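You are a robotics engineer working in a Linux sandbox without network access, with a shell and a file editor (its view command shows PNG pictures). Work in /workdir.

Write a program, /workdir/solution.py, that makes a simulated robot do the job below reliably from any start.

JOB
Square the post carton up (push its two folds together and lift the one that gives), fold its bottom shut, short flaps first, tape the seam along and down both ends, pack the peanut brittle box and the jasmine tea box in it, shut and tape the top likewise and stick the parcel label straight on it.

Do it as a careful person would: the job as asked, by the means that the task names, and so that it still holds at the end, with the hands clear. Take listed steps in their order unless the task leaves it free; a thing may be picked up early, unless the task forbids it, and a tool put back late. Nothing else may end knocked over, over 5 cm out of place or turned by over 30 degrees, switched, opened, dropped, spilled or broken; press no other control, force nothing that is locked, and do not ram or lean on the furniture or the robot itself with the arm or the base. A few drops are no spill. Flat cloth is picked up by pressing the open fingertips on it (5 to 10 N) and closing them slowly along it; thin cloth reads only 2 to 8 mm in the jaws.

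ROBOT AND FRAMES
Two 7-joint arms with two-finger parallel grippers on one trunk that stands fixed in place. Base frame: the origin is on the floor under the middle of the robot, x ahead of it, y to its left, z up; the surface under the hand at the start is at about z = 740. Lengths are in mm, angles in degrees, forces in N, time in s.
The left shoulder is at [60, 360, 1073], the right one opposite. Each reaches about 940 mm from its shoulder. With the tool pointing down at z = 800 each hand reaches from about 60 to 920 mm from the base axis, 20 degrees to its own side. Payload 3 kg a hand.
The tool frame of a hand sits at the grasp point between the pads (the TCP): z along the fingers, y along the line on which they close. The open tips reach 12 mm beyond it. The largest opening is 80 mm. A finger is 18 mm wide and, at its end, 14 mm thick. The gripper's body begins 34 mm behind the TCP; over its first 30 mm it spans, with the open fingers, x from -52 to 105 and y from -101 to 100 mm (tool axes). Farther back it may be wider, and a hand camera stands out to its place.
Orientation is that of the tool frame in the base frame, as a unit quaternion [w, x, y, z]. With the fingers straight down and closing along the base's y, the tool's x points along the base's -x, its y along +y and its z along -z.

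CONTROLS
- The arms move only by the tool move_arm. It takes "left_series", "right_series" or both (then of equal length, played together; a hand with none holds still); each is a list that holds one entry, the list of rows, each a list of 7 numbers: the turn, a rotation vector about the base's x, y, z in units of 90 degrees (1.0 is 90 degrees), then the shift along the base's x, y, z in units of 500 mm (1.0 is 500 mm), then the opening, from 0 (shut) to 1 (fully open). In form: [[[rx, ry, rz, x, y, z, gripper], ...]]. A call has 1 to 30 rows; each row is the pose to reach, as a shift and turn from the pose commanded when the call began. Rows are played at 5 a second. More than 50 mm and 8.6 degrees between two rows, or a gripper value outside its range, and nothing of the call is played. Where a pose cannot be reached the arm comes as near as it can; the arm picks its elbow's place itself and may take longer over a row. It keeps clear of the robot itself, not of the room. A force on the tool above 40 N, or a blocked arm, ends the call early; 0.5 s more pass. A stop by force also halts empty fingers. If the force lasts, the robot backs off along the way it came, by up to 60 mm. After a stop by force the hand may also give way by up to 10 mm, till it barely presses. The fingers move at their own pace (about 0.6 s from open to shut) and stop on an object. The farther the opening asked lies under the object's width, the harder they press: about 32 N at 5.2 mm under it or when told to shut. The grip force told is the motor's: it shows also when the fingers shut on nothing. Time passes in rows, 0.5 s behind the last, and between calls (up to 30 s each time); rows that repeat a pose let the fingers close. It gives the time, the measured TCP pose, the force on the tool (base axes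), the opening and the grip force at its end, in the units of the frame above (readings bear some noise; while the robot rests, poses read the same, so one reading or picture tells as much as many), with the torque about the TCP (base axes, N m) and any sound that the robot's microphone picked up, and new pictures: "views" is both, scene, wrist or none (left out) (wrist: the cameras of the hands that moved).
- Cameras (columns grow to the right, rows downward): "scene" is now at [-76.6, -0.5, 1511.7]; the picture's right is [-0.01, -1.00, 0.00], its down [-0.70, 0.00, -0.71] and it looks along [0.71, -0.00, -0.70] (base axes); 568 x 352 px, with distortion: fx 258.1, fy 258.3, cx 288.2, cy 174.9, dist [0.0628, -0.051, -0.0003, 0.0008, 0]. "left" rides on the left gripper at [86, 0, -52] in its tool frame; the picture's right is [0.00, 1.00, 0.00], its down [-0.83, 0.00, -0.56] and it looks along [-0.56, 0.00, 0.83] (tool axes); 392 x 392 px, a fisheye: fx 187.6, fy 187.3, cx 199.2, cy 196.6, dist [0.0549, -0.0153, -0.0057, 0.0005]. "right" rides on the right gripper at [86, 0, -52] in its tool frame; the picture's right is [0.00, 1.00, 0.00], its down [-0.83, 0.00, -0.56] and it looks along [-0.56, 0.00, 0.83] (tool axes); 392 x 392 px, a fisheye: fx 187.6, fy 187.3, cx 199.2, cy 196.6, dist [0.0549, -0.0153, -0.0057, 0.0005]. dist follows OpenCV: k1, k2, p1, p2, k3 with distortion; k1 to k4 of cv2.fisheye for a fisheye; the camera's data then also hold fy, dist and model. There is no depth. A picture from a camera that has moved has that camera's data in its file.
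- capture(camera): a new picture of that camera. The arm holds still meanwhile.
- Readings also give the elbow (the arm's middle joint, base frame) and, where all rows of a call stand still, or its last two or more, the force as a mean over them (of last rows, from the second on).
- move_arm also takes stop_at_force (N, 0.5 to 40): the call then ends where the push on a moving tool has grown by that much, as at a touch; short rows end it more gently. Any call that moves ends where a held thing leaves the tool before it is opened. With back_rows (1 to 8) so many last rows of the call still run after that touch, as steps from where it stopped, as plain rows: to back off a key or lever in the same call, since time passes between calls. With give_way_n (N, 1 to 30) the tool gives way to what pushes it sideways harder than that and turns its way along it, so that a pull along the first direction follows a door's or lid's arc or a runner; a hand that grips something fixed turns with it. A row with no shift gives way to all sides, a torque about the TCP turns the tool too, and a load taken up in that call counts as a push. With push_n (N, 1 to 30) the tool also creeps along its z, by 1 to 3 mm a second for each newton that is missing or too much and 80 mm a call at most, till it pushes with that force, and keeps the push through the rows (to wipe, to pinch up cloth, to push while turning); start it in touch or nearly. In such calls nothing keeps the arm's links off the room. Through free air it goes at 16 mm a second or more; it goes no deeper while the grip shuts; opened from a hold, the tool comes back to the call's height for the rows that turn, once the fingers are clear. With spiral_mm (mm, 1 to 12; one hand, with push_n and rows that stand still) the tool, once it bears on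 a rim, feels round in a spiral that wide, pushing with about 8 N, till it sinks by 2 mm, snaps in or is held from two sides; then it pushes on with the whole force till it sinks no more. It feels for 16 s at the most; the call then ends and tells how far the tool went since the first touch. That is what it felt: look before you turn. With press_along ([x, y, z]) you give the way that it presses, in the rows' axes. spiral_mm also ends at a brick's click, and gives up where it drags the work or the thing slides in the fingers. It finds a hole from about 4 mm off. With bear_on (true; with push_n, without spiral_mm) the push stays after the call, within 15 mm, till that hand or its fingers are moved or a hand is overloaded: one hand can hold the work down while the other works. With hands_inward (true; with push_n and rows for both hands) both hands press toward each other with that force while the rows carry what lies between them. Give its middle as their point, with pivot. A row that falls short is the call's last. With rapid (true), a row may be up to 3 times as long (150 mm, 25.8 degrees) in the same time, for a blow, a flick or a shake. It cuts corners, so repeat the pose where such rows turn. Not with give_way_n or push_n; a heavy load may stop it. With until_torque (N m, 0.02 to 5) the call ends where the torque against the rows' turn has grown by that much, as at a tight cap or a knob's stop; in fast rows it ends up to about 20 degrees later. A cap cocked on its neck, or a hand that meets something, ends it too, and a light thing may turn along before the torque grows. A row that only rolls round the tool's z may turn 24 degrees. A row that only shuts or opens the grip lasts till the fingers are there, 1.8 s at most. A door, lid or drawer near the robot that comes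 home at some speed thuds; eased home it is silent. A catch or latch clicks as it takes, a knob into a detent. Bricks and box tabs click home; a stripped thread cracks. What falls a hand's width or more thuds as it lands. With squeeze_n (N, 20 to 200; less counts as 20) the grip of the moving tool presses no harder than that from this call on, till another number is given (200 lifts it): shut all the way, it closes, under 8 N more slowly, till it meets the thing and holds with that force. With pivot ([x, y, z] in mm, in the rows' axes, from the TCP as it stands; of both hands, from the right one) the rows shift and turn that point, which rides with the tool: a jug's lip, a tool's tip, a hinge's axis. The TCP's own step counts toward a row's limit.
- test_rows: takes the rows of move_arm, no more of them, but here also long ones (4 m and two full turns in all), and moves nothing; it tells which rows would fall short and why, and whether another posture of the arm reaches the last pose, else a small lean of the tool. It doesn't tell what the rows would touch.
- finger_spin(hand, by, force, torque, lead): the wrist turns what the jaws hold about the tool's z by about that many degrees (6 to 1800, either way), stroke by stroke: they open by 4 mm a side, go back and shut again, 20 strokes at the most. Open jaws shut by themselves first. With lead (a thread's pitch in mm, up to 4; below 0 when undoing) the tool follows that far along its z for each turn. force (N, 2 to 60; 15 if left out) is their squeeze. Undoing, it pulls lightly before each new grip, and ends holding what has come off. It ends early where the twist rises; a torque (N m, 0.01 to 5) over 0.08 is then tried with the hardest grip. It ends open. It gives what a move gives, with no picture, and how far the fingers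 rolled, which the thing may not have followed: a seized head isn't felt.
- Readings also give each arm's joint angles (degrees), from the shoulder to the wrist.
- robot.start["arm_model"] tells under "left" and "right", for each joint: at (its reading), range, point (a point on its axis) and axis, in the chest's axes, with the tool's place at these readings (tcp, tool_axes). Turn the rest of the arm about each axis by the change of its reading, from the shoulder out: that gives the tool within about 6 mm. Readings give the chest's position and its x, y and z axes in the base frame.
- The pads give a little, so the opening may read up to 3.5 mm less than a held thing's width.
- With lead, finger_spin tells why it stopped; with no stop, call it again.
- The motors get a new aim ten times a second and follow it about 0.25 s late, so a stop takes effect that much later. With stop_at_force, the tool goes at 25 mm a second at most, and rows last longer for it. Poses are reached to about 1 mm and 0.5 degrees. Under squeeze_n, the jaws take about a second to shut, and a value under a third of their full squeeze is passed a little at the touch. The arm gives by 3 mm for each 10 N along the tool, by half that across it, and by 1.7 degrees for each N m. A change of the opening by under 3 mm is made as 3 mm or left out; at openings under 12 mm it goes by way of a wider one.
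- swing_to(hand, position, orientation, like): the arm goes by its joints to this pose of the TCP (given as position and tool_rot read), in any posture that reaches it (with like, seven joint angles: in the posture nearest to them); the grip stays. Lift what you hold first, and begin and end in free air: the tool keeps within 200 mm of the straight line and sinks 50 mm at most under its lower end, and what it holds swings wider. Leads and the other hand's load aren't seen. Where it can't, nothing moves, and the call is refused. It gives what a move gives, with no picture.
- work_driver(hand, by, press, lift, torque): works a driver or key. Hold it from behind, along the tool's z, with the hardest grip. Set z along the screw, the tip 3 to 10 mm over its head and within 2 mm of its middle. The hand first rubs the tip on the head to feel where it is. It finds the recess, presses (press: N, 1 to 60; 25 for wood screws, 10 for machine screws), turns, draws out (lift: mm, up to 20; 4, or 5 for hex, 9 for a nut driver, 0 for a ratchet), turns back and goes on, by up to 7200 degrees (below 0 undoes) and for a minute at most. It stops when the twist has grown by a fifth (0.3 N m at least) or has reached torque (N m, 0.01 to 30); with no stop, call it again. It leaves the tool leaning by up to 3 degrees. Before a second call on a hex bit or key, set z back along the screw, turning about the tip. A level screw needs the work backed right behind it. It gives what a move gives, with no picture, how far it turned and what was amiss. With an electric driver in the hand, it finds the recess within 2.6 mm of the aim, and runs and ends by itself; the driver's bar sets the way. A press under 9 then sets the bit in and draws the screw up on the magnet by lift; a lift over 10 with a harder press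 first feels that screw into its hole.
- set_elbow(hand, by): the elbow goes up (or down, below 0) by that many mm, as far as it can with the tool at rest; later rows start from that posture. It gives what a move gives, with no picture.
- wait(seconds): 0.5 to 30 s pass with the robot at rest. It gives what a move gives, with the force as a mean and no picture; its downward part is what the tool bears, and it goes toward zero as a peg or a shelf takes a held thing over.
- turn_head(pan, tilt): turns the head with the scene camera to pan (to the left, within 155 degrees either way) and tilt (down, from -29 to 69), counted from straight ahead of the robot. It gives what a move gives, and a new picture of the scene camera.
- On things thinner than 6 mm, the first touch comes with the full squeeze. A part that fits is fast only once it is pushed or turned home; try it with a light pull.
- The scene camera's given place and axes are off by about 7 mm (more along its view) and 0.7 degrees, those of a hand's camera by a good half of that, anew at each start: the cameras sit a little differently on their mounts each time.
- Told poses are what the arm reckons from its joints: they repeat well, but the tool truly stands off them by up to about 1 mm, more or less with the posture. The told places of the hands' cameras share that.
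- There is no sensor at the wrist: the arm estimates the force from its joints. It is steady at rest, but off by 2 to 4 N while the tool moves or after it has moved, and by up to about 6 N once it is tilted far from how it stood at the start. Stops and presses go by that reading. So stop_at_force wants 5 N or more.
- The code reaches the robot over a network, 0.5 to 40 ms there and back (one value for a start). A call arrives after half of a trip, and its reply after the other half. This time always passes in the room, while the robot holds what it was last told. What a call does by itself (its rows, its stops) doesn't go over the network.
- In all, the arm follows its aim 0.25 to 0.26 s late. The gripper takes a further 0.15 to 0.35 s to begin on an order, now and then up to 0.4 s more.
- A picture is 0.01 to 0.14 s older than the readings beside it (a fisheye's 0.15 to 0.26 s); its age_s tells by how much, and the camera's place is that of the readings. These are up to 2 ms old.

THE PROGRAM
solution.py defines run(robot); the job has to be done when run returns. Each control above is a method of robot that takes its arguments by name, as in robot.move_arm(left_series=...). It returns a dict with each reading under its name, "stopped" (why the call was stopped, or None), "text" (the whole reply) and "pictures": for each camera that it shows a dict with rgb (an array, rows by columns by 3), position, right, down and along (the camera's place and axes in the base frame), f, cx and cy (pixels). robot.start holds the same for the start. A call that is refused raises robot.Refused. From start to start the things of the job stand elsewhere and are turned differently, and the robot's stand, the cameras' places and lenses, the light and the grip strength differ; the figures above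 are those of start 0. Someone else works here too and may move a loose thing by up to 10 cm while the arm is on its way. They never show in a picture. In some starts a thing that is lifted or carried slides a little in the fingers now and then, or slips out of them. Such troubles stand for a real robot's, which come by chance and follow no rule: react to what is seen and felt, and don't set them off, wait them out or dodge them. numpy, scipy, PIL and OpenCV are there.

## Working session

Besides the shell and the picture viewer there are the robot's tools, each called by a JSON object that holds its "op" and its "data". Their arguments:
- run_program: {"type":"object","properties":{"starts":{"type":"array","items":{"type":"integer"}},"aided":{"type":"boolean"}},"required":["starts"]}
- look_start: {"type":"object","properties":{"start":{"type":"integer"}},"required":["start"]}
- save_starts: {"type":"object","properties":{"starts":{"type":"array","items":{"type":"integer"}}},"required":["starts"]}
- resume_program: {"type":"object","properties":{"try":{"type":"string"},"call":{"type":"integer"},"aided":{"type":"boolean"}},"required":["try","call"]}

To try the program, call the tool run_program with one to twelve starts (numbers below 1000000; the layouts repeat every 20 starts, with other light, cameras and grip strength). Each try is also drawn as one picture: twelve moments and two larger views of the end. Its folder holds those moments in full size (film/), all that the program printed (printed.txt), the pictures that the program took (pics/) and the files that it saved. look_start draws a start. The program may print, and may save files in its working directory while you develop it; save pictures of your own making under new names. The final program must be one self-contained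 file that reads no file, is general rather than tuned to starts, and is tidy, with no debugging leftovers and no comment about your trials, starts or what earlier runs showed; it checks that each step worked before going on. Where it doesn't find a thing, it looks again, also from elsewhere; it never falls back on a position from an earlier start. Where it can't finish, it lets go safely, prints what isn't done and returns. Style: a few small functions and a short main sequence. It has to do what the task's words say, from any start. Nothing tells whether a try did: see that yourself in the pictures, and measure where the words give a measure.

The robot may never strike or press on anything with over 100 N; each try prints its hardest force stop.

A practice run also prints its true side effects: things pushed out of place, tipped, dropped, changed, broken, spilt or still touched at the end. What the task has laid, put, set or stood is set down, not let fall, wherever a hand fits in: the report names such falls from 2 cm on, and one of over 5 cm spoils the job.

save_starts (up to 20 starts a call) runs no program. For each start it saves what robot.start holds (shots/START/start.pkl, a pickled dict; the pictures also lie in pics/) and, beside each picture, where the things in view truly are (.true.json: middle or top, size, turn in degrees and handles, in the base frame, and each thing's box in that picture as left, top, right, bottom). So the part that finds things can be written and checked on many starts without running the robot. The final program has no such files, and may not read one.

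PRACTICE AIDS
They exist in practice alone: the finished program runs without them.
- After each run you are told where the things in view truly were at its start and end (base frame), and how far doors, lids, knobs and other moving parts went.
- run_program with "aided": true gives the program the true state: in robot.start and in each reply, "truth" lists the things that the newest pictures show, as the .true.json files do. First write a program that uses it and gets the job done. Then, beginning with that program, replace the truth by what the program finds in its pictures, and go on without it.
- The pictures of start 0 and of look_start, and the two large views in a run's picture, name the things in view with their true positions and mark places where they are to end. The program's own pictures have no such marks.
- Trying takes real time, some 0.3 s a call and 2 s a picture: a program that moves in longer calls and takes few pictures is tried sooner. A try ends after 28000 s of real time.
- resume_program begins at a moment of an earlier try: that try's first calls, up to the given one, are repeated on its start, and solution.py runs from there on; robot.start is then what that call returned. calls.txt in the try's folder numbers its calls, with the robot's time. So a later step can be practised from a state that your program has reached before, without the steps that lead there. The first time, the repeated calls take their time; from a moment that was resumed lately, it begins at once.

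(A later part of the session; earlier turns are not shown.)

```bash
cd /workdir/src; cat c_vision.py c2_moving.py
```

```text
# ---------------------------------------------------------------- shapes
# A shape is an array of blocks; a block is a corner and the three edges that leave it.

CORNERS = np.array([(1, *corner) for corner in product((0, 1), repeat=3)], float)
EDGES = np.array([(1, *np.roll((t, *ends), k)) for k in range(3) for ends in product((0, 1), repeat=2)
                  for t in np.linspace(0.03, 0.97, 16)])


def block(middle, size, yaw=0):
    edges = (turn(Z, yaw) * size).T
    return np.array([[middle - edges.sum(axis=0) / 2, *edges]])


def placed(shape, x, y, yaw):
    shape = shape @ turn(Z, yaw).T
    shape[:, 0] += x, y, TABLE
    return shape


def tube(skew, upper=(0, 0, 0, 0), lower=(0, 0, 0, 0)):
    """The carton about its middle, with its walls along z. Its flaps are folded in by these angles."""
    slant = heading(skew)[0]
    walls = ((X, Y, slant * WIDTH / 2), (X, -Y, -slant * WIDTH / 2),
             (slant, np.cross(Z, slant), -X * LENGTH / 2), (slant, np.cross(slant, Z), X * LENGTH / 2))
    blocks = []
    for k, (way, outward, middle) in enumerate(walls):
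        span, height = (LENGTH, DEPTH) if k < 2 else (WIDTH, DEPTH - 2 * SHORT_DROP)
        blocks.append([middle - way * span / 2 - Z * height / 2, way * span, outward * BOARD, Z * height])
        for up, angle in (Z, upper[k]), (-Z, lower[k]):
            face, width = outward * cos(angle) + up * sin(angle), span - 2 * BOARD
            corner = middle + (outward - face) * BOARD / 2 + up * height / 2 - way * width / 2
            blocks.append([corner, way * width, face * BOARD, (up * cos(angle) - outward * sin(angle)) * FLAP])
    return np.array(blocks)


def lying_shape(x, y, yaw, skew):
    """The carton on a long wall; with little skew it is flat."""
    shape = tube(skew) @ np.array([-Y, Z, -X])
    shape[:, 0, 2] += WIDTH / 2 * sin(skew) + BOARD
    return placed(shape, x, y, yaw)


def standing_shape(hinge, x, y, yaw, skew, *flaps):
    shape = tube(skew, flaps, [0 if hinge > TABLE + DEPTH + 20 else 90] * 4)
    shape[:, 0, 2] += hinge - TABLE - DEPTH / 2
    return placed(shape, x, y, yaw)


def on_end_shape(x, y, yaw, *flaps):
    """The carton on a short wall, its open end toward the robot."""
    shape = tube(90, flaps, [90] * 4) @ np.array([Z, Y, -X])
    shape[:, 0, 2] += LENGTH / 2 + BOARD
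    return placed(shape, x, y, yaw)


Kind = namedtuple("Kind", "size blocks colour yaws")
PEANUT, TEA, GUN, LABEL = "peanut brittle box", "jasmine tea box", "tape gun", "parcel label"
KINDS = {
    PEANUT: Kind((110, 52, 36), block(Z * 18, (110, 52, 36)), "yellow", range(0, 180, 10)),
    TEA: Kind((80, 50, 40), block(Z * 20, (80, 50, 40)), "green", range(0, 180, 10)),
    GUN: Kind((306, 124, 58), np.vstack([block(vec(-89, -17, 29), (128, 22, 30))] + [
        block(vec(34, 10, 47), (102, 27.3, 20), yaw) for yaw in range(0, 180, 30)]), "gun", range(-90, 91, 10)),
    LABEL: Kind((114, 76, 75), block(Z * 75, (114, 76, 0.2)), "white", range(-60, 61, 10)),
}


# ---------------------------------------------------------------- finding shapes in pictures

def project(picture, points):
    x, y, z = np.moveaxis((points - picture["position"]) @ picture["axes"].T, -1, 0)
    k = picture["dist"]
    if picture["model"] == "fisheye":
        radius = np.hypot(x, y) + 1e-9
        angle = np.arctan2(radius, z)
        scale = np.polyval([*k[::-1], 1], np.minimum(angle, 1.4) ** 2) * angle / radius
    else:
        scale = np.polyval([k[4], k[1], k[0], 1], np.minimum((x ** 2 + y ** 2) / z ** 2, 2)) / z
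    return np.float32(x * scale * picture["f"] + picture["cx"]), np.float32(y * scale * picture["fy"] + picture["cy"])


def colours_at(picture, points):
    return cv2.remap(np.float32(picture["rgb"]), *project(picture, points), cv2.INTER_LINEAR)


def grid(xs, ys, z=TABLE):
    return np.stack(np.meshgrid(xs, ys, [z]), -1)[:, :, 0]


def remounted(picture, error):
    """The picture with its camera shifted along and turned about its own axes."""
    axes = Rotation.from_rotvec(-np.radians(error[3:])).as_matrix() @ picture["axes"]
    return dict(picture, position=picture["position"] + error[:3] @ picture["axes"], axes=axes)


def table_grey(picture):
    """The commonest hue on the table is that of its grey top."""
    rgb = cv2.blur(colours_at(picture, grid(np.arange(520, 760, 4), np.arange(-750, 350, 4))), (3, 3)).reshape(-1, 3)
    rgb = rgb[rgb.min(axis=1) > 40]
    hues = np.log(rgb[:, ::2] / rgb[:, 1:2])
    return np.median(rgb[max((np.linalg.norm(hues - hue, axis=1) < 0.05 for hue in hues[::50]), key=np.sum)], axis=0)


def coloured(rgb, colour):
    """Marks the pixels of a colour; the table's grey is 1."""
    r, g, b = np.moveaxis(rgb + 0.02, -1, 0)
    warmth = (r - b) / (r + b)
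    return {"card": (warmth > 0.14) & (g > 0.55 * r) & (r > 0.08), "gun": (warmth > 0.15) & (g < 0.71 * r) & (r > 0.15),
            "yellow": (warmth > 0.33) & (g > 0.72 * r) & (r > 0.5), "green": (g > 1.12 * r) & (g > 1.1 * b),
            "white": (b > 1.3) & (abs(warmth) < 0.2)}[colour]


def square(reach, pitch):
    return np.ones([int(reach / pitch) * 2 + 1] * 2)


class Plan:
    """The part of a picture round a shape, laid out on a level plane, with the pixels of one colour marked."""

    def __init__(self, picture, shape, colour, margin, pitch):
        corners = (CORNERS @ shape).reshape(-1, 3)
        self.picture, self.pitch, self.origin = picture, pitch, Z * corners[:, 2].mean()
        seen = self.pixels(corners) * pitch
        low, high = seen.min(axis=0) - margin, seen.max(axis=0) + margin
        self.origin[:2] = low
        self.rgb = colours_at(picture, grid(np.arange(low[0], high[0], pitch), np.arange(low[1], high[1], pitch), self.origin[2]))
        self.mask = cv2.medianBlur(np.uint8(coloured(self.rgb, colour)), 3)
        if colour != "card":                    # fills the print in
            self.mask = cv2.morphologyEx(self.mask, cv2.MORPH_CLOSE, square(7, pitch))
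        if colour == "yellow" and corners[:, 2].min() < TABLE + 1:      # in glare or shade it looks like card
            self.mask |= cv2.dilate(self.mask, square(18, pitch)) & cv2.medianBlur(np.uint8(coloured(self.rgb, "card")), 3)

    def pixels(self, points):
        eye = self.picture["position"]
        rays = points - eye
        return (eye + rays * (self.origin[2] - eye[2]) / np.minimum(rays[..., 2:], -20) - self.origin)[..., :2] / self.pitch

    def cover(self, shape):
        image = np.zeros_like(self.mask)
        for corners in self.pixels(CORNERS @ shape):
            cv2.fillConvexPoly(image, cv2.convexHull(np.int32(corners * 16)), 1, shift=4)
        return image

    def depth(self, mask):
        """How far each pixel lies inside a mask, in mm."""
        inside, outside = (np.minimum(cv2.distanceTransform(m, cv2.DIST_L2, 5), 500) for m in (mask, 1 - mask))
        return cv2.GaussianBlur(inside - outside, (0, 0), 1) * self.pitch

    def sample(self, image, points):
        return map_coordinates(image, self.pixels(points).T[::-1], output=float, order=1, mode="nearest")

    def outline(self, shape):
        """Which points of a shape's edges make its outline."""
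        long_enough = np.repeat(np.linalg.norm(shape[:, 1:], axis=2) > 10, len(EDGES) // 3)
        cover = cv2.morphologyEx(self.cover(shape), cv2.MORPH_CLOSE, square(5, self.pitch))
        return long_enough & (self.sample(self.depth(cover), (EDGES @ shape).reshape(-1, 3)) < 1.6 * self.pitch)


def search(plan, shape, guess, yaws):
    """The values (x, y, yaw, ...) at which a shape matches the marked pixels best."""
    best = -1, guess
    for yaw in yaws:
        cover = plan.cover(shape(*guess[:2], yaw, *guess[3:]))
        x, y, w, h = cv2.boundingRect(cv2.dilate(cover, np.ones((9, 9))))
        scores = cv2.matchTemplate(np.float32(plan.mask), np.float32(cover[y:y + h, x:x + w]), cv2.TM_CCOEFF_NORMED)
        _, score, _, (u, v) = cv2.minMaxLoc(scores)
        if score > best[0]:
            best = score, vec(guess[0] + (u - x) * plan.pitch, guess[1] + (v - y) * plan.pitch, yaw, *guess[3:])
    return best[1]


def fit(plans, shape_in, guess, spread):
    """Fits a shape's outline to the marked pixels. Returns its values and the share of the outline that agrees."""
    depths = [plan.depth(plan.mask) for plan in plans]
    guess, spread = np.r_[guess, 0], np.r_[spread, 0.5]         # the last value is the margin that blur adds
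    values = guess

    def misses(values):
        return np.concatenate([plan.sample(depth, (EDGES @ shape_in(plan, values[:-1])).reshape(-1, 3)[outline])
                               for plan, depth, outline in zip(plans, depths, outlines)]) - values[-1]

    for reach in vec(8, 4, 2, 1.5) * plans[0].pitch:
        outlines = [plan.outline(shape_in(plan, values[:-1])) for plan in plans]
        values = least_squares(lambda v: np.r_[np.tanh(misses(v) / reach) * reach, 3 * (v - guess) / spread],
                               values, x_scale=spread, ftol=1e-4, max_nfev=25).x
    return values[:-1], np.mean(abs(misses(values)) < 2 * reach)


def locate(picture, shape, colour, guess, spread, reach, yaws):
    """Looks for a shape within reach of a guess. Returns its values and the share of its outline that agrees."""
    pitch = np.clip(np.linalg.norm(picture["position"] - (*guess[:2], TABLE)) / picture["f"] * 0.65, 1, 3)
    for margin in reach, 50:
        guess = search(Plan(picture, shape(*guess), colour, margin, 3.5), shape, guess, yaws)
        plan = Plan(picture, shape(*guess), colour, 70, pitch)
        for k in np.flatnonzero(spread[3:] >= 10) + 3:       # folds that may stand at any angle
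            trials = [np.r_[guess[:k], guess[k] + step, guess[k + 1:]] for step in range(-90, 91, 10) if -70 < guess[k] + step < 100]
            guess = min(trials, key=lambda v: np.sum(plan.cover(shape(*v)) != plan.mask) * pitch ** 2 + 15 * abs(v[k] - guess[k]))
    return fit([plan], lambda _, values: shape(*values), guess, spread)


def calibrate(pictures, flat, spread):
    """Finds how a camera sits on its mount from its pictures of the flat carton. Returns that, the carton and the agreement."""
    def as_seen(plan, values):
        told, true = plan.picture, remounted(plan.picture, values[4:])
        shape = lying_shape(*values[:4])
        shape[:, 0] -= true["position"]
        shape = shape @ true["axes"].T @ told["axes"]
        shape[:, 0] += told["position"]
        return shape

    plans = [Plan(picture, lying_shape(*flat), "card", 60, 1.25 if picture["model"] == "fisheye" else 3) for picture in pictures]
    values, share = fit(plans, as_seen, np.r_[flat, np.zeros(6)], spread)
    return values[4:], values[:4], share


def edge_across(picture, xs, ys, levels):
    """The line (slope, x at y = 0) across the table on which the brightness rises most clearly between two levels."""
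    def rises(slope):
        points = grid(xs, ys)
        points[..., 0] += (points[..., 1] - ys.mean()) * slope
        blue = np.clip(colours_at(picture, points)[..., 2], *levels)
        return (blue[:, 4:] - blue[:, :-4]).mean(axis=0)

    slope = max(np.arange(-0.45, 0.46, 0.015), key=lambda slope: rises(slope).max())
    return vec(slope, xs[rises(slope).argmax() + 2] - ys.mean() * slope)
# ---------------------------------------------------------------- moving about

def overhand(hand, pose):
    """A plain posture, elbow up, for a pose with the fingers more or less down."""
    side = 1 if hand == "left" else -1
    shoulder = -bearing(pose[0] - SHOULDER[hand])
    return [side * shoulder, 15, 0, 110, 0, 60, (side * (shoulder + bearing(pose[1][:, 1]) - 90) + 209) % 360 - 209]


def stretch(hand, pose):
    """How far the wrist is from the shoulder."""
    return np.linalg.norm(pose[0] - pose[1][:, 2] * 210 - SHOULDER[hand])


def at_height(pose, height):
    return shifted(pose, Z * (height - pose[0][2]))


def park(arms, *hands):
    for hand in hands:
        if np.linalg.norm(arms.pose[hand][0] - PARKED[hand][0]) > 5:
            if arms.pose[hand][0][2] < CLEAR:
                arms.move(**{hand: at_height(arms.pose[hand], CLEAR)})
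            arms.swing(hand, PARKED[hand], POSTURE[hand + " parked"])


def set_down(arms, hand, grasp):
    """Lowers what the hand holds till it stands, and lets go."""
    arms.go(step=20, **{hand: opened(shifted(grasp, Z * 15), None)})
    arms.move(step=3, stop_at_force=6, **{hand: opened(shifted(grasp, -Z * 5), None)})
    arms.grip(hand, grasp[2])


def back_off(arms):
    """Leaves the hands empty and out of the way."""
    arms.state = arms.robot.wait(seconds=1)
    for hand in "right", "left":
        if hand in arms.taken and arms.holds(hand):
            grasp, posture = arms.taken[hand]
            arms.rise(hand, 1000, step=25)
            arms.swing(hand, opened(at_height(grasp, max(1000, grasp[0][2] + 40)), None), posture)
            set_down(arms, hand, grasp)
        arms.taken.pop(hand, None)
        if arms.pose[hand][0][2] < CLEAR:
            arms.move(step=10, **{hand: shifted(arms.pose[hand], -arms.pose[hand][1][:, 2] * 40)})
        park(arms, hand)


def leaning(along, angle):
    """Fingers down and closing along a line; the hand leans to the right of it, which raises its camera."""
    return turn(along, angle) @ tool(-Z, along)


def from_side(along, side, pitch):
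    """Pointing across the carton from its left (side 1) or right (-1), pitched down, the camera below."""
    return tool(-Z * sin(pitch) - np.cross(Z, along) * side * cos(pitch), along * side)


def pitched(ahead):
    """Closing vertically, and pitched to keep the hand's body off the table."""
    return tool(ahead - Z, Z)


def overlook(hand, point, roll=0):
    """A pose within reach from which the hand's camera looks down at a point of the floor plan."""
    way = (point - SHOULDER[hand])[:2]
    ahead, left = heading(bearing(way))
    back = max(130, np.linalg.norm(way) - 540)
    sight = ahead * back - Z * 320
    rotation = turn(sight, roll) @ turn(left, 24 - bearing((320, back))) @ tool(-Z, left)
    return put(LENS, rotation, point + Z * TABLE - sight, 80)


def room(pose, others):
    """How near the lowest points of the hand come to the other things."""
    points = [(x, y, -34) for x in (-20, 20) for y in range(-100, 101, 10)]
    points += [(x, side * (pose[2] / 2 + y), z) for x in (-9, 9) for side in (-1, 1) for y, z in ((14, 12), (19, -2), (32, -20))]
    points += [(x, y, -40) for x in (-52, 60, 100) for y in (-16, 0, 16)] + [(44 * cos(a), 44 * sin(a), -105) for a in range(0, 360, 30)]
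    return min(other.gap(pose[0] + np.array(points) @ pose[1].T) for other in others)


# ---------------------------------------------------------------- looking

TABLE_MIDDLE = vec(650, -150)
GRIP, ROLLER = vec(-33, -17, 0), vec(141.5, -50.5, 0)   # in the gun's frame: x to its head, z up as it lies
HANDLE = 22.0                                           # its width


def gun_grasp(gun):
    return gun.middle + turn(Z, gun.yaw) @ GRIP + Z * (TABLE + 29), turn(Z, gun.yaw) @ DOWN, 50


class Eyes:
    """Finds things with the cameras and remembers where it saw them last."""

    def __init__(self, arms):
        self.arms, self.grey, self.mount = arms, {}, {}
        self.things, self.gun_rests = {}, []
        self.flat = self.box = self.front = self.leaflet = None

    def picture(self, camera):
        picture = self.arms.picture(camera)
        picture["axes"] = np.array([picture[axis] for axis in ("right", "down", "along")])
        if camera not in self.grey:
            self.grey[camera] = table_grey(picture)
        return remounted(dict(picture, rgb=picture["rgb"] / self.grey[camera]), self.mount.get(camera, np.zeros(6)))

    def overview(self):
        park(self.arms, *HANDS)
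        return self.picture("scene")

    def view(self, hand, pose, like=None):
        """The hand camera's picture from a pose."""
        self.arms.rise(hand, min(CLEAR, pose[0][2]) - 60)
        position, rotation, _ = self.arms.pose[hand]
        if np.linalg.norm(pose[0] - position) > 300 or Rotation.from_matrix(pose[1] @ rotation.T).magnitude() > 0.5:
            self.arms.swing(hand, pose, like or overhand(hand, pose))
        self.arms.go(hold=2, **{hand: pose})
        return self.picture(hand)

    def from_above(self, height, x, y, yaw, *_):
        along, across = heading(yaw)
        return self.view("right", (vec(x, y, height) - across * 70, leaning(along, 20), 80), POSTURE["above"])

    def find(self, name, shape, colour, guess, spread, yaws, look):
        """Looks from near at where a thing should be; if it is not there, searches the table and looks again."""
        for _ in range(5):
            values, share = locate(look(*guess), shape, colour, guess, spread, 130, yaws)
            if share > 0.55 and np.linalg.norm(values[:2] - guess[:2]) < 40:
                return values
            if share <= 0.55:
                values, share = locate(self.overview(), shape, colour, np.r_[TABLE_MIDDLE, guess[2:]], spread, 650, yaws)
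            if share > 0.55:
                guess = values
        raise Failed("the %s is not to be seen" % name)

    def calibrate(self):
        """The flat carton shows how each camera sits on its mount."""
        self.mount = {}
        self.arms.state = self.arms.robot.turn_head(pan=-10, tilt=47)
        flat, _ = locate(self.overview(), lying_shape, "card", vec(*TABLE_MIDDLE, 0, 2), vec(30, 30, 10, 0.1), 650, range(-45, 46, 5))
        for hand in HANDS:
            self.picture(hand)
        mount, place = {}, vec(30, 30, 10, 0.1)
        for camera in "right", "left", "scene":
            if camera == "scene":
                pictures, slack = [self.overview()], (5, 5, 9, 0.6, 0.6, 0.6)
            else:
                pictures = [self.view(camera, overlook(camera, vec(*flat[:2], 0), roll)) for roll in (-70, 0, 70)]
                slack = 3, 3, 5, 0.3, 0.3, 0.3
                park(self.arms, camera)
            if camera == "right":
                flat, _ = locate(pictures[1], lying_shape, "card", flat, place, 130, range(-45, 46, 5))
            mount[camera], flat, share = calibrate(pictures, flat, np.r_[place, slack])
            if share < 0.7:
                raise Failed("the flat carton is not to be seen")
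            place = np.full(4, 0.1)
        self.mount, self.flat = mount, flat

    def survey(self):
        scene = self.overview()
        self.front = edge_across(scene, np.arange(250, 580, 3), np.arange(-400, 250, 5), (0.5, 0.9))
        self.leaflet = edge_across(scene, np.arange(660, 1020, 3), np.arange(-420, -120, 5), (0.85, 1.15))
        for name, kind in KINDS.items():
            (x, y, yaw), share = locate(scene, partial(placed, kind.blocks), kind.colour, vec(*TABLE_MIDDLE, 0), vec(30, 30, 15), 650, kind.yaws)
            self.things[name] = Thing(vec(x, y, 0), yaw, kind.size)
            if share < 0.6:
                self.thing(name)

    def thing(self, name):
        def look(x, y, yaw):
            thing = Thing(vec(x, y, 0), yaw, kind.size)
            if name == GUN:
                return self.view("right", shifted(gun_grasp(thing), Z * 240))
            return self.view("left", overlook("left", thing.middle))

        kind, last = KINDS[name], self.things[name]
        x, y, yaw = self.find(name, partial(placed, kind.blocks), kind.colour, vec(*last.middle[:2], last.yaw), vec(30, 30, 15), kind.yaws, look)
        self.things[name] = Thing(vec(x, y, 0), yaw, kind.size)
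        return self.things[name]

    def obstacles(self, *but):
        """The blocks that the loose things and the label's feeder take up."""
        parts = {LABEL: [(0, 0, (114, 76, 75.5)), (26, 0, (120, 118, 75.5))],
                 GUN: [(-89, -17, (128, 24, 45)), (34, 10, (98, 98, 58)), (115, -35, (80, 56, 58))]}
        return [Thing(thing.middle + turn(Z, thing.yaw) @ (x, y, 0), thing.yaw, size)
                for name, thing in self.things.items() if name not in but for x, y, size in parts.get(name, [(0, 0, thing.size)])]

    def lying(self, *expected):
        """The middle, yaw and skew of the carton on its side."""
        self.flat = self.find("carton", lying_shape, "card", vec(*expected) if expected else self.flat, vec(30, 30, 10, 10),
                              range(-45, 46, 5), partial(self.from_above, 1050))
        return vec(*self.flat[:2], 0), self.flat[2], self.flat[3]

    def on_end(self, middle, yaw):
        """The middle, yaw and left flap's angle of the carton on its end."""
        values = self.find("carton", on_end_shape, "card", vec(*middle[:2], yaw, 0, 0, 0, 0), vec(30, 30, 10, 5, 5, 5, 5),
                           range(-45, 46, 5), partial(self.from_above, 1120))
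        return vec(*values[:2], 0), values[2], values[3]

    def standing(self, expected=None):
        box = self.box = expected or self.box
        x, y, yaw, skew, *flaps = self.find(
            "carton", partial(standing_shape, box.hinge), "card", vec(*box.middle[:2], box.yaw, box.skew, *box.flaps),
            vec(30, 30, 10, 3, 10, 10, 10, 10), box.yaw + np.arange(-40, 41, 4), partial(self.from_above, box.hinge + 215))
        self.box = Carton(vec(x, y, 0), yaw, box.hinge, skew, tuple(flaps))
        return self.box

    def on_carton(self, name, height):
        """Where a thing lies in or on the carton, in the carton's frame (x, y, yaw), or None. Looks from aside, for the glare."""
        kind, box = KINDS[name], self.box
        blocks = kind.blocks + np.outer((1, 0, 0, 0), Z * height)
        picture = self.from_above(box.hinge + 215, *box.at(-90, 0, 0)[:2], box.yaw)
        (x, y, yaw), share = locate(picture, partial(placed, blocks), kind.colour, vec(*box.middle[:2], 0), vec(30, 30, 15), 90, kind.yaws)
        x, y, _ = (vec(x, y, 0) - box.middle) @ turn(Z, box.yaw)
        return (x, y, yaw - box.yaw) if share > 0.55 and abs(x) < LENGTH / 2 and abs(y) < WIDTH / 2 else None

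    def label_on_parcel(self):
        return self.on_carton(LABEL, self.standing().hinge + BOARD / 2 - TABLE - KINDS[LABEL].size[2])

    def taped(self):
        """Whether tape, which is redder than the card beside it, runs along the seam and down both ends."""
        def redness(spots, *offsets):
            points = [[box.at(end * x, offset + y, z) for x, z in spots] for offset in offsets for y in range(-10, 11, 2)]
            r, g, b = colours_at(picture, np.array(points)).mean(axis=(0, 1))
            return r * r / (g * b)

        box = self.standing(self.box.folded(left=90, right=90))
        for end in -1, 1:
            picture = self.view("right", (box.at(end * 130, 0, 200), tool(-Z, -end * box.across), 80))
            for spots in [(x, 2) for x in range(70, 103, 2)], [(END + 2, -z) for z in range(16, 39, 2)]:
                note("taped", end, redness(spots, 0) / redness(spots, -48, 48))
                if redness(spots, 0) < 1.12 * redness(spots, -48, 48):
                    return False
        return True

    def handle_distance(self):
        """How far the gun's handle is from the right camera, going by how wide it looks."""
        picture = self.picture("right")
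        points = picture["position"] + grid(np.arange(-8, 9, 2), np.arange(-30, 30, 0.1), 40) @ self.arms.measured("right")[1].T
        r, g, _ = colours_at(picture, points).T
        return 40 * HANDLE / max(1, np.median(np.sum(r > 1.8 * g, axis=1)) / 10)


# ---------------------------------------------------------------- choosing places

def slabs(*slabs):
    """Points that fill level rectangles (x from, x to, y from, y to, height)."""
    return np.vstack([grid(np.linspace(x0, x1, (x1 - x0) // 25 + 2), np.linspace(y0, y1, (y1 - y0) // 25 + 2), TABLE + z).reshape(-1, 3)
                      for x0, x1, y0, y1, z in slabs])


# What the carton and the hands sweep round the place where it is squared up, and round the one where it is packed.
SQUARING = slabs((-126, 126, -187, 187, 0), (-15, 15, -210, 279, 10), (-15, 15, -253, 295, 45), (-100, 100, -221, 221, 47), (-15, 15, -260, 305, 62))
WORKING = slabs((-125, 125, -90, 90, 0), (-320, -100, 0, 103, 47), (-180, 20, 0, 158, 64), (-85, -55, -175, 175, 47))


def roomiest(eyes, sweep, wished, yaw, margins):
    """The place (middle, yaw) near the wished one where a sweep is clear of all things and further margins are kept."""
    obstacles, sweep = eyes.obstacles(), sweep @ turn(Z, yaw).T

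    def cost(middle):
        x, y, _ = middle
        gaps = [other.gap(middle + sweep) for other in obstacles]
        gaps += margins(x - np.polyval(eyes.front, y), np.polyval(eyes.leaflet, y - 60) - x,
                        *(np.linalg.norm((middle - SHOULDER[hand])[:2]) for hand in HANDS))
        return sum(min(gap - 12, 0) ** 2 for gap in gaps) + np.linalg.norm(middle - wished) / 2

    return min(wished + grid(np.arange(-130, 71, 10), np.arange(-100, 131, 10), 0).reshape(-1, 3), key=cost), yaw


def squaring_place(eyes):
    return roomiest(eyes, SQUARING, vec(600, -290, 0), 0, lambda edge, leaflet, left, right: [edge - 70, leaflet - 136, 885 - left])


def working_place(eyes, behind):
    """A place for the standing carton that leaves the gun that much room between its middle and the leaflet."""
    middle, yaw = roomiest(eyes, WORKING, vec(595, -240, 0), 7, lambda edge, leaflet, left, right: [edge - 100, leaflet - behind, 830 - left, right - 482])
    return middle, yaw + np.clip((585 - middle[0]) / 8, 0, 6)       # near the robot, the right elbow needs the seam turned
```

```bash
cd /workdir/src; sed -n 1,330p d_steps.py
```

```text
# ---------------------------------------------------------------- squaring up

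def slide(arms, start, goal):
    """Drags the flat carton under two fingertips. A place is (middle, yaw)."""
    def hands(place, height):
        ahead, left = heading(place[1])
        return {hand: (place[0] + left * aside + Z * (TABLE + height), tool(-Z, ahead), 0) for hand, aside in zip(HANDS, (165, -130))}

    arms.go(**hands(start, 130))
    arms.go(step=20, **hands(start, 32))
    arms.go(step=4, hold=2, **hands(start, 19))
    arms.go(step=8, swivel=2, hold=2, **hands(goal, 19))
    arms.go(step=20, **hands(goal, 120))


def raise_walls(arms, middle, yaw):
    """Pushes the folds together, lifts the right one and bends the walls past square so that they stay up."""
    ahead, left = heading(yaw)
    upright = tool(-Z, ahead)
    by_left = middle + left * 200 + Z * (TABLE + 14), upright, 0
    by_right = middle - left * 201 + Z * (TABLE + 15), upright, 0
    arms.go(left=shifted(by_left, Z * 90), right=shifted(by_right, Z * 90))
    arms.go(left=shifted(by_left, Z * 10), right=shifted(by_right, Z * 10), step=20)
    arms.go(left=by_left, right=by_right, step=4, hold=1)
    arms.touch("right", shifted(by_right, left * 40), 7)
    arms.go(left=shifted(by_left, -left * 12), right=shifted(arms.pose["right"], left * 12 + Z * 12), step=3, hold=2)

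    def heel(angle):        # the left fold moves right as the walls rise, which makes room for the left hand
        return middle + left * (191 - min(80, WIDTH * (1 - cos(angle)))) + Z * (TABLE + BOARD)

    def crest(angle):       # the right fold
        return heel(angle) - left * (LENGTH + WIDTH * cos(angle) + BOARD * sin(angle)) + Z * WIDTH * sin(angle)

    def stop(angle, press=0):           # beside the left fold
        lean = np.interp(angle, [42, 72], [0, 28])
        point = heel(angle) - left * (lean / 3 * cos(angle) - BOARD * sin(angle) + press) + Z * (lean / 3 * sin(angle) - 0.5)
        return put((-9, 0, TIP), turn(ahead, -lean) @ upright, point)

    def anchor(angle, press=0):         # on the foot of the left wall
        wall, outward = Z * sin(angle) - left * cos(angle), Z * cos(angle) + left * sin(angle)
        point = heel(angle) + wall * 12 + outward * (BOARD - press)
        return put((-9, 0, TIP), turn(ahead, -np.interp(angle, [40, 70], [0, 30])) @ upright, point)

    def lifter(angle, press=0):
        return put((9, 0, TIP), upright, crest(angle) + left * press - Z * 3)

    def fork(angle, press=0, away=0):   # the open fingers stand astride the right fold
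        away += max(0, 14 * (np.tan(np.radians(max(0, angle - 90))) - np.tan(np.radians(12))))
        point = crest(angle) + left * (70 / cos(12) - away) + Z * (BOARD - press)
        return put((0, 35, TIP), tool(left * sin(12) - Z * cos(12), left), point, 70)

    def squeeze(angle):
        return np.interp(angle, [8, 20, 40], [12, 3, 2])

    def weight(angle):
        return np.interp(angle, [16, 30, 60, 72, 100, 115], [0, -2, -2, 4, 4, 0])

    angles = [6, 8, 10, 13, 16, 20, 25, 30, 35, 40, 45, 50, 55, 58]
    arms.go(left=[stop(a, squeeze(a)) for a in angles], right=[lifter(a, squeeze(a)) for a in angles], step=7, hold=1)
    angles = np.linspace(52, 16, 8)
    arms.go(left=[stop(a) for a in angles], right=[lifter(a) for a in angles])
    arms.go(right=[lifter(16, -8), shifted(lifter(16, -8), Z * 90), shifted(fork(16, 0, 10), Z * 90), shifted(fork(16, 0, 10), Z * 30)])
    arms.go(right=[fork(16, 0, 10), fork(16)], step=6)
    arms.go(left=[shifted(stop(16), left * 2 + Z * 12), anchor(17, -3), anchor(17, 1)], step=6, hold=1)
    angles = np.r_[np.linspace(20, 55, 9), np.linspace(59, 73, 5)]
    arms.go(left=[anchor(a, 1.5) for a in angles], right=[fork(a, weight(a)) for a in angles], step=6, hold=1)
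    angles = np.linspace(76, 93, 6)
    arms.go_through(left=[shifted(anchor(73, 1.5), left * 85 * (cos(73) - cos(a))) for a in angles],
                    right=[fork(a, weight(a)) for a in angles], step=5, hold=1)
    p, r, _ = arms.pose["left"]
    arms.go(left=[(p + left * 10 + Z * 40, r, 0), (p + left * 30 + Z * 130, upright, 0), (p + left * 150 + Z * 250, upright, 0)], step=30)
    for _ in range(2):
        arms.go(right=[fork(a, weight(a)) for a in np.linspace(96, 133, 10)], step=7, hold=10)
        arms.go(right=[fork(a, np.interp(a, [100, 130], [-2, 0])) for a in np.linspace(130, 92, 8)], hold=1)
    arms.go(right=[fork(a, np.interp(a, [84, 90], [-8, -4])) for a in np.linspace(90, 75, 6)] + [fork(75, -60, 10)], hold=1, step=10)


def square_up(arms, eyes):
    place = squaring_place(eyes)
    for _ in range(4):
        middle, yaw, skew = eyes.lying()
        if skew > 65:
            return
        if np.linalg.norm(middle - place[0]) > 12 or abs(yaw - place[1]) > 3:
            slide(arms, (middle, yaw), place)
            eyes.flat = vec(*place[0][:2], place[1], skew)
        else:
            raise_walls(arms, middle, yaw)
            eyes.flat = vec(*middle[:2], yaw, 86)
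        park(arms, "left")
    raise Failed("the carton's walls do not stand")


def pinch_flap(arms, pinch, hover, like):
    arms.swing("left", shifted(pinch, hover), like)
    arms.go(left=[shifted(pinch, -pinch[1][:, 2] * 45), pinch], step=15)
    arms.take("left", "flap", 1.5, 7)


def set_carton_down(arms, pose):
    arms.go(left=shifted(pose, Z * 12), step=20)
    arms.touch("left", shifted(pose, -Z * 12), 5)
    arms.grip("left", 32)
    park(arms, "left")


def stand_up(arms, eyes, goal):
    """Takes the lying carton by its upper flap and stands it bottom up at the goal (middle, yaw)."""
    middle, yaw, skew = eyes.lying()
    ahead, left = heading(yaw)
    edge = middle - left * WIDTH / 2 * cos(skew) - ahead * (DEPTH / 2 + FLAP) + Z * (TABLE + 5.5 + WIDTH * sin(skew))
    hold = tool(turn(Z, -15) @ ahead, Z)
    point = edge + ahead * 10
    park(arms, "right")
    pinch_flap(arms, (point, hold, 40), -hold[:, 2] * 60 + Y * 60 + Z * 80, POSTURE["pinch"])
    along, across = heading(goal[1])
    quarter = goal[1] + 90 - yaw
    rim = goal[0] + across * SIDE + along * WIDTH / 2 * cos(skew) + Z * (TABLE + 2 * FLAP + DEPTH - 10)

    def tipped(point, angle, swung):
        return point, turn(Z, swung) @ turn(left, angle) @ hold, 0

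    arms.go(left=[tipped(point + Z * 40, 0, 0), tipped(point + Z * 150 + left * 30, 25, 0),
                  tipped(point + Z * 210 + left * 60, 60, 20), tipped(rim + Z * 90, 90, quarter)])
    set_carton_down(arms, tipped(rim, 90, quarter))
    eyes.standing(Carton(*goal, BOTTOM_UP, 85))


def recentre(arms, eyes, goal):
    """Carries the carton by its upright left flap to the goal, unless it stands there."""
    def by_flap(box, opening):
        return box.at(0, SIDE, FLAP - 10), tool(box.along * sin(15) - Z * cos(15), box.across), opening

    box = eyes.standing()
    if np.linalg.norm(box.middle - goal[0]) < 10 and abs(box.yaw - goal[1]) < 4:
        return box
    park(arms, "right")
    pinch_flap(arms, by_flap(box, 50), Z * 70, POSTURE["rim"])
    placed_box = box._replace(middle=goal[0], yaw=goal[1])
    arms.go(left=shifted(by_flap(box, 0), Z * 12), step=6)
    set_carton_down(arms, by_flap(placed_box, 0))
    return eyes.standing(placed_box.folded(left=0))


# ---------------------------------------------------------------- folding an end shut

HOLDING = 22                        # N with which the left hand holds the carton while it is taped


def crease_short(arms, box, end):
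    """Rolls a short flap (end 1: far, -1: near) over under a fingertip on its edge."""
    rotation = leaning(box.along, 20)

    def on_edge(angle, lift=0):
        point = box.at(end * (END - FLAP * sin(angle)), 10, FLAP * cos(angle) + 1.5 * sin(angle) - SHORT_DROP + lift)
        return put((-9, -end * 47, TIP), rotation, point, 80)

    arms.go(right=on_edge(0, 50))
    arms.go(right=on_edge(0, 9), step=20)
    felt = arms.touch("right", on_edge(0, -10)) - 12
    arms.go(right=[on_edge(a, felt * cos(a)) for a in np.linspace(0, 93, 16)], hold=2)
    arms.go(right=[on_edge(a, felt * cos(a)) for a in np.linspace(93, 40, 6)] + [on_edge(37, 60)], hold=1)


def overbend_short(arms, box, end):
    """Presses a creased short flap into the carton, so that it springs back less."""
    rotation = tool(-Z * cos(10) - box.along * end * sin(10), box.along)

    def on_face(angle, lift=0):
        radius, spot = (43, 54) if angle < 80 else (29, 40)
        point = box.at(end * (END - radius * sin(angle) + 1.75 * cos(angle)), 0,
                       radius * cos(angle) + 1.75 * sin(angle) - SHORT_DROP + lift)
        return put((0, -end * spot, TIP), rotation, point, 80)

    arms.go(right=on_face(48, 100))
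    arms.go(right=on_face(48, 6), step=20)
    arms.go(right=[on_face(a) for a in np.linspace(48, 126, 14)], hold=5)
    arms.go(right=[on_face(a) for a in np.linspace(126, 60, 10)], hold=1)
    arms.go(right=on_face(60, 110))


def fold_left_flap(arms, box):
    """The long flaps jam on raised short ones, so the right hand keeps those down until the left flap traps them."""
    def on_shorts(lift):
        return put((-9, 0, TIP), leaning(box.along, 20), box.at(0, 4, lift - SHORT_DROP), 80)

    def on_edge(angle, lift=0, away=0):
        point = box.at(-92, SIDE - FLAP * sin(angle) + away, FLAP * cos(angle) + 1.75 * sin(angle) + lift)
        return put((9, 47, TIP - 10), from_side(box.along, 1, np.interp(angle, [45, 85], [0, 25])), point, 80)

    start = box.flaps[0]
    arms.swing("left", on_edge(start, 70, 90), POSTURE["fold"])
    arms.go(right=on_shorts(130))
    arms.go(right=on_shorts(42), step=15)
    arms.go(right=on_shorts(1), step=5, hold=2)
    arms.go(left=[on_edge(start, 30), on_edge(start, 10)], step=20)
    felt = arms.touch("left", on_edge(start, -10)) - 12.5
    arms.go(left=[on_edge(a, np.interp(a, [15, 35], [felt, 0])) for a in np.arange(start, 44, 3)], hold=2)
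    arms.go(right=[on_shorts(30), on_shorts(160)], step=12)
    arms.go(left=[on_edge(a) for a in np.linspace(45, 91, 12)], hold=2)
    arms.go(left=[on_edge(a) for a in np.linspace(90, 30, 9)] + [on_edge(30, 40, 40), on_edge(30, 120, 160)])


def fold_right_flap(arms, box):
    def on_edge(angle, lift=0):
        point = box.at(0, FLAP * sin(angle) - SIDE, FLAP * cos(angle) + 1.75 * sin(angle) + lift)
        return put((np.interp(angle, [60, 90], [0, -3]), 0, TIP), leaning(box.along, 20), point, 80)

    start = box.flaps[1]
    arms.go(right=on_edge(start, 50))
    arms.go(right=on_edge(start, 12), step=15)
    felt = arms.touch("right", on_edge(start, -8)) - 11
    arms.go(right=[on_edge(a, np.interp(a, [15, 35, 80, 90], [felt, -1, 0, 2])) for a in np.arange(start, 91, 4)], hold=2)
    arms.go(right=[on_edge(a) for a in np.linspace(90, 30, 9)] + [on_edge(30, 80)])


def hold_seam(arms, box):
    """The left hand presses both long flaps shut at the near end."""
    def astride(lift, opening):
        return put((9, 0, TIP), tool(box.along * sin(50) - Z * cos(50), box.across), box.at(-65, 0, 1.75 + lift), opening)

    arms.swing("left", shifted(astride(130, 76), -box.along * 60), POSTURE["hold seam"])
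    arms.go(left=astride(80, 76))
    arms.go(left=astride(55, 76), step=15)
    arms.go(left=[astride(*a) for a in ((40, 70), (30, 56), (20, 46), (10, 40), (2, 40), (-5, 40))], step=4, hold=2)
    arms.bear_down("left", HOLDING)
    if arms.pose["left"][0][2] > astride(5, 40)[0][2]:
        raise Failed("the flaps do not lie flat")


def shut(arms, eyes, goal):
    """Folds the flaps that still stand, the short ones first, and leaves the left hand holding them down."""
    def stands(flap):
        return eyes.box.flaps[FLAPS.index(flap)] < 22

    def check(flap, **angles):
        eyes.standing(eyes.box.folded(**angles))
        if stands(flap):
            raise Failed("the %s flap still stands" % flap)

    eyes.standing()
    if stands("left"):
        for flap, end in ("near", -1), ("far", 1):
            if stands(flap):
                crease_short(arms, eyes.box, end)
                check(flap, **{flap: 47})
        for flap, end in ("near", -1), ("far", 1):
            overbend_short(arms, eyes.box, end)
            check(flap, **{flap: 66})
        fold_left_flap(arms, recentre(arms, eyes, goal))
        check("left", left=44, near=85, far=85)
    if stands("right"):
        fold_right_flap(arms, eyes.box)
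        check("right", left=40, right=45)
    hold_seam(arms, eyes.box)
    return eyes.standing(eyes.box.folded(left=90, right=90, near=90, far=90))


# ---------------------------------------------------------------- taping

def take_gun(arms, eyes):
    grasp = gun_grasp(eyes.thing(GUN))
    arms.go(right=shifted(grasp, Z * 50))
    arms.go(right=grasp, step=5, stop_at_force=12)
    arms.take("right", GUN, 18, 26)
    eyes.gun_rests = eyes.gun_rests or [grasp]


def lay_gun_down(arms, eyes, rest, height):
    position, rotation, _ = rest
    arms.rise("right", height, step=6 if height < 900 else 25)
    arms.go(right=opened(at_height(rest, height), 0), step=20, swivel=5)
    set_down(arms, "right", rest)
    middle = position + rotation @ DOWN.T @ -GRIP
    eyes.things[GUN] = eyes.things[GUN]._replace(middle=middle * vec(1, 1, 0), yaw=bearing(-rotation[:, 0]))


def move_gun_aside(arms, eyes):
    if eyes.things[GUN].middle[1] > -500:
        take_gun(arms, eyes)
        eyes.gun_rests[1:] = [shifted(eyes.gun_rests[0], -Y * 170)]
        lay_gun_down(arms, eyes, eyes.gun_rests[1], 810)


def move_gun_home(arms, eyes):
    if len(eyes.gun_rests) > 1:
        take_gun(arms, eyes)
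        lay_gun_down(arms, eyes, eyes.gun_rests[0], 810)


def gun_pose(box, sag, x, z, slope):
    """The right hand's pose with the roller's axis at that place and the gun pointing at that slope."""
    head = -box.along * cos(slope) + Z * sin(slope)
    gun = np.column_stack([head, np.cross(-box.across, head), -box.across])
    return box.at(x, 0, z) + gun @ (GRIP - ROLLER), gun @ turn(Y, -sag) @ DOWN, 0


def bring_gun(arms, eyes, box):
    """Holds the gun head down beside the carton. Returns the angle by which it has sagged in the jaws on the way."""
    take_gun(arms, eyes)
    lying = eyes.handle_distance()
    arms.rise("right", 810, step=6)
    arms.rise("right", 900, step=15)
    note("gun")
    arms.go(right=[at_height((box.at(0, -280, 0), DOWN, 0), 1000), shifted(gun_pose(box, 0, 60, 50, -100), -box.across * 160)],
            step=25, swivel=6, hold=2)
    sag = bearing((LENS[0], lying - eyes.handle_distance()))
    note("sag", lying, sag)
    if abs(sag) > 14:
        raise Failed("the gun has slid in the fingers")
    return sag


def hold_side(arms, box):
    """The left hand leaves the seam to the gun and bears on the flap beside it."""
    def beside(lift):
        return put((9, 0, TIP), from_side(box.along, 1, 45), box.at(10, 60, 1.75 + lift), 80)

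    held = arms.pose["left"]
    arms.go(left=[shifted(held, Z * 20 - box.along * 20), shifted(held, Z * 90 - box.along * 60 + box.across * 140)], step=20)
    arms.swing("left", shifted(beside(70), box.across * 90), POSTURE["hold side"])
    arms.go(left=beside(10), step=20)
    arms.go(left=beside(-5), step=2, hold=1)
    arms.bear_down("left", HOLDING)


def tape(arms, eyes, box):
    """Up the far wall, along the seam, down the near wall, and cut. The gun gives sideways, so the roller's path
    lies inside the carton's outline, except round the near corner, where it would jam. The gun points straight at the
    near wall, or the push would twist it in the jaws."""
```

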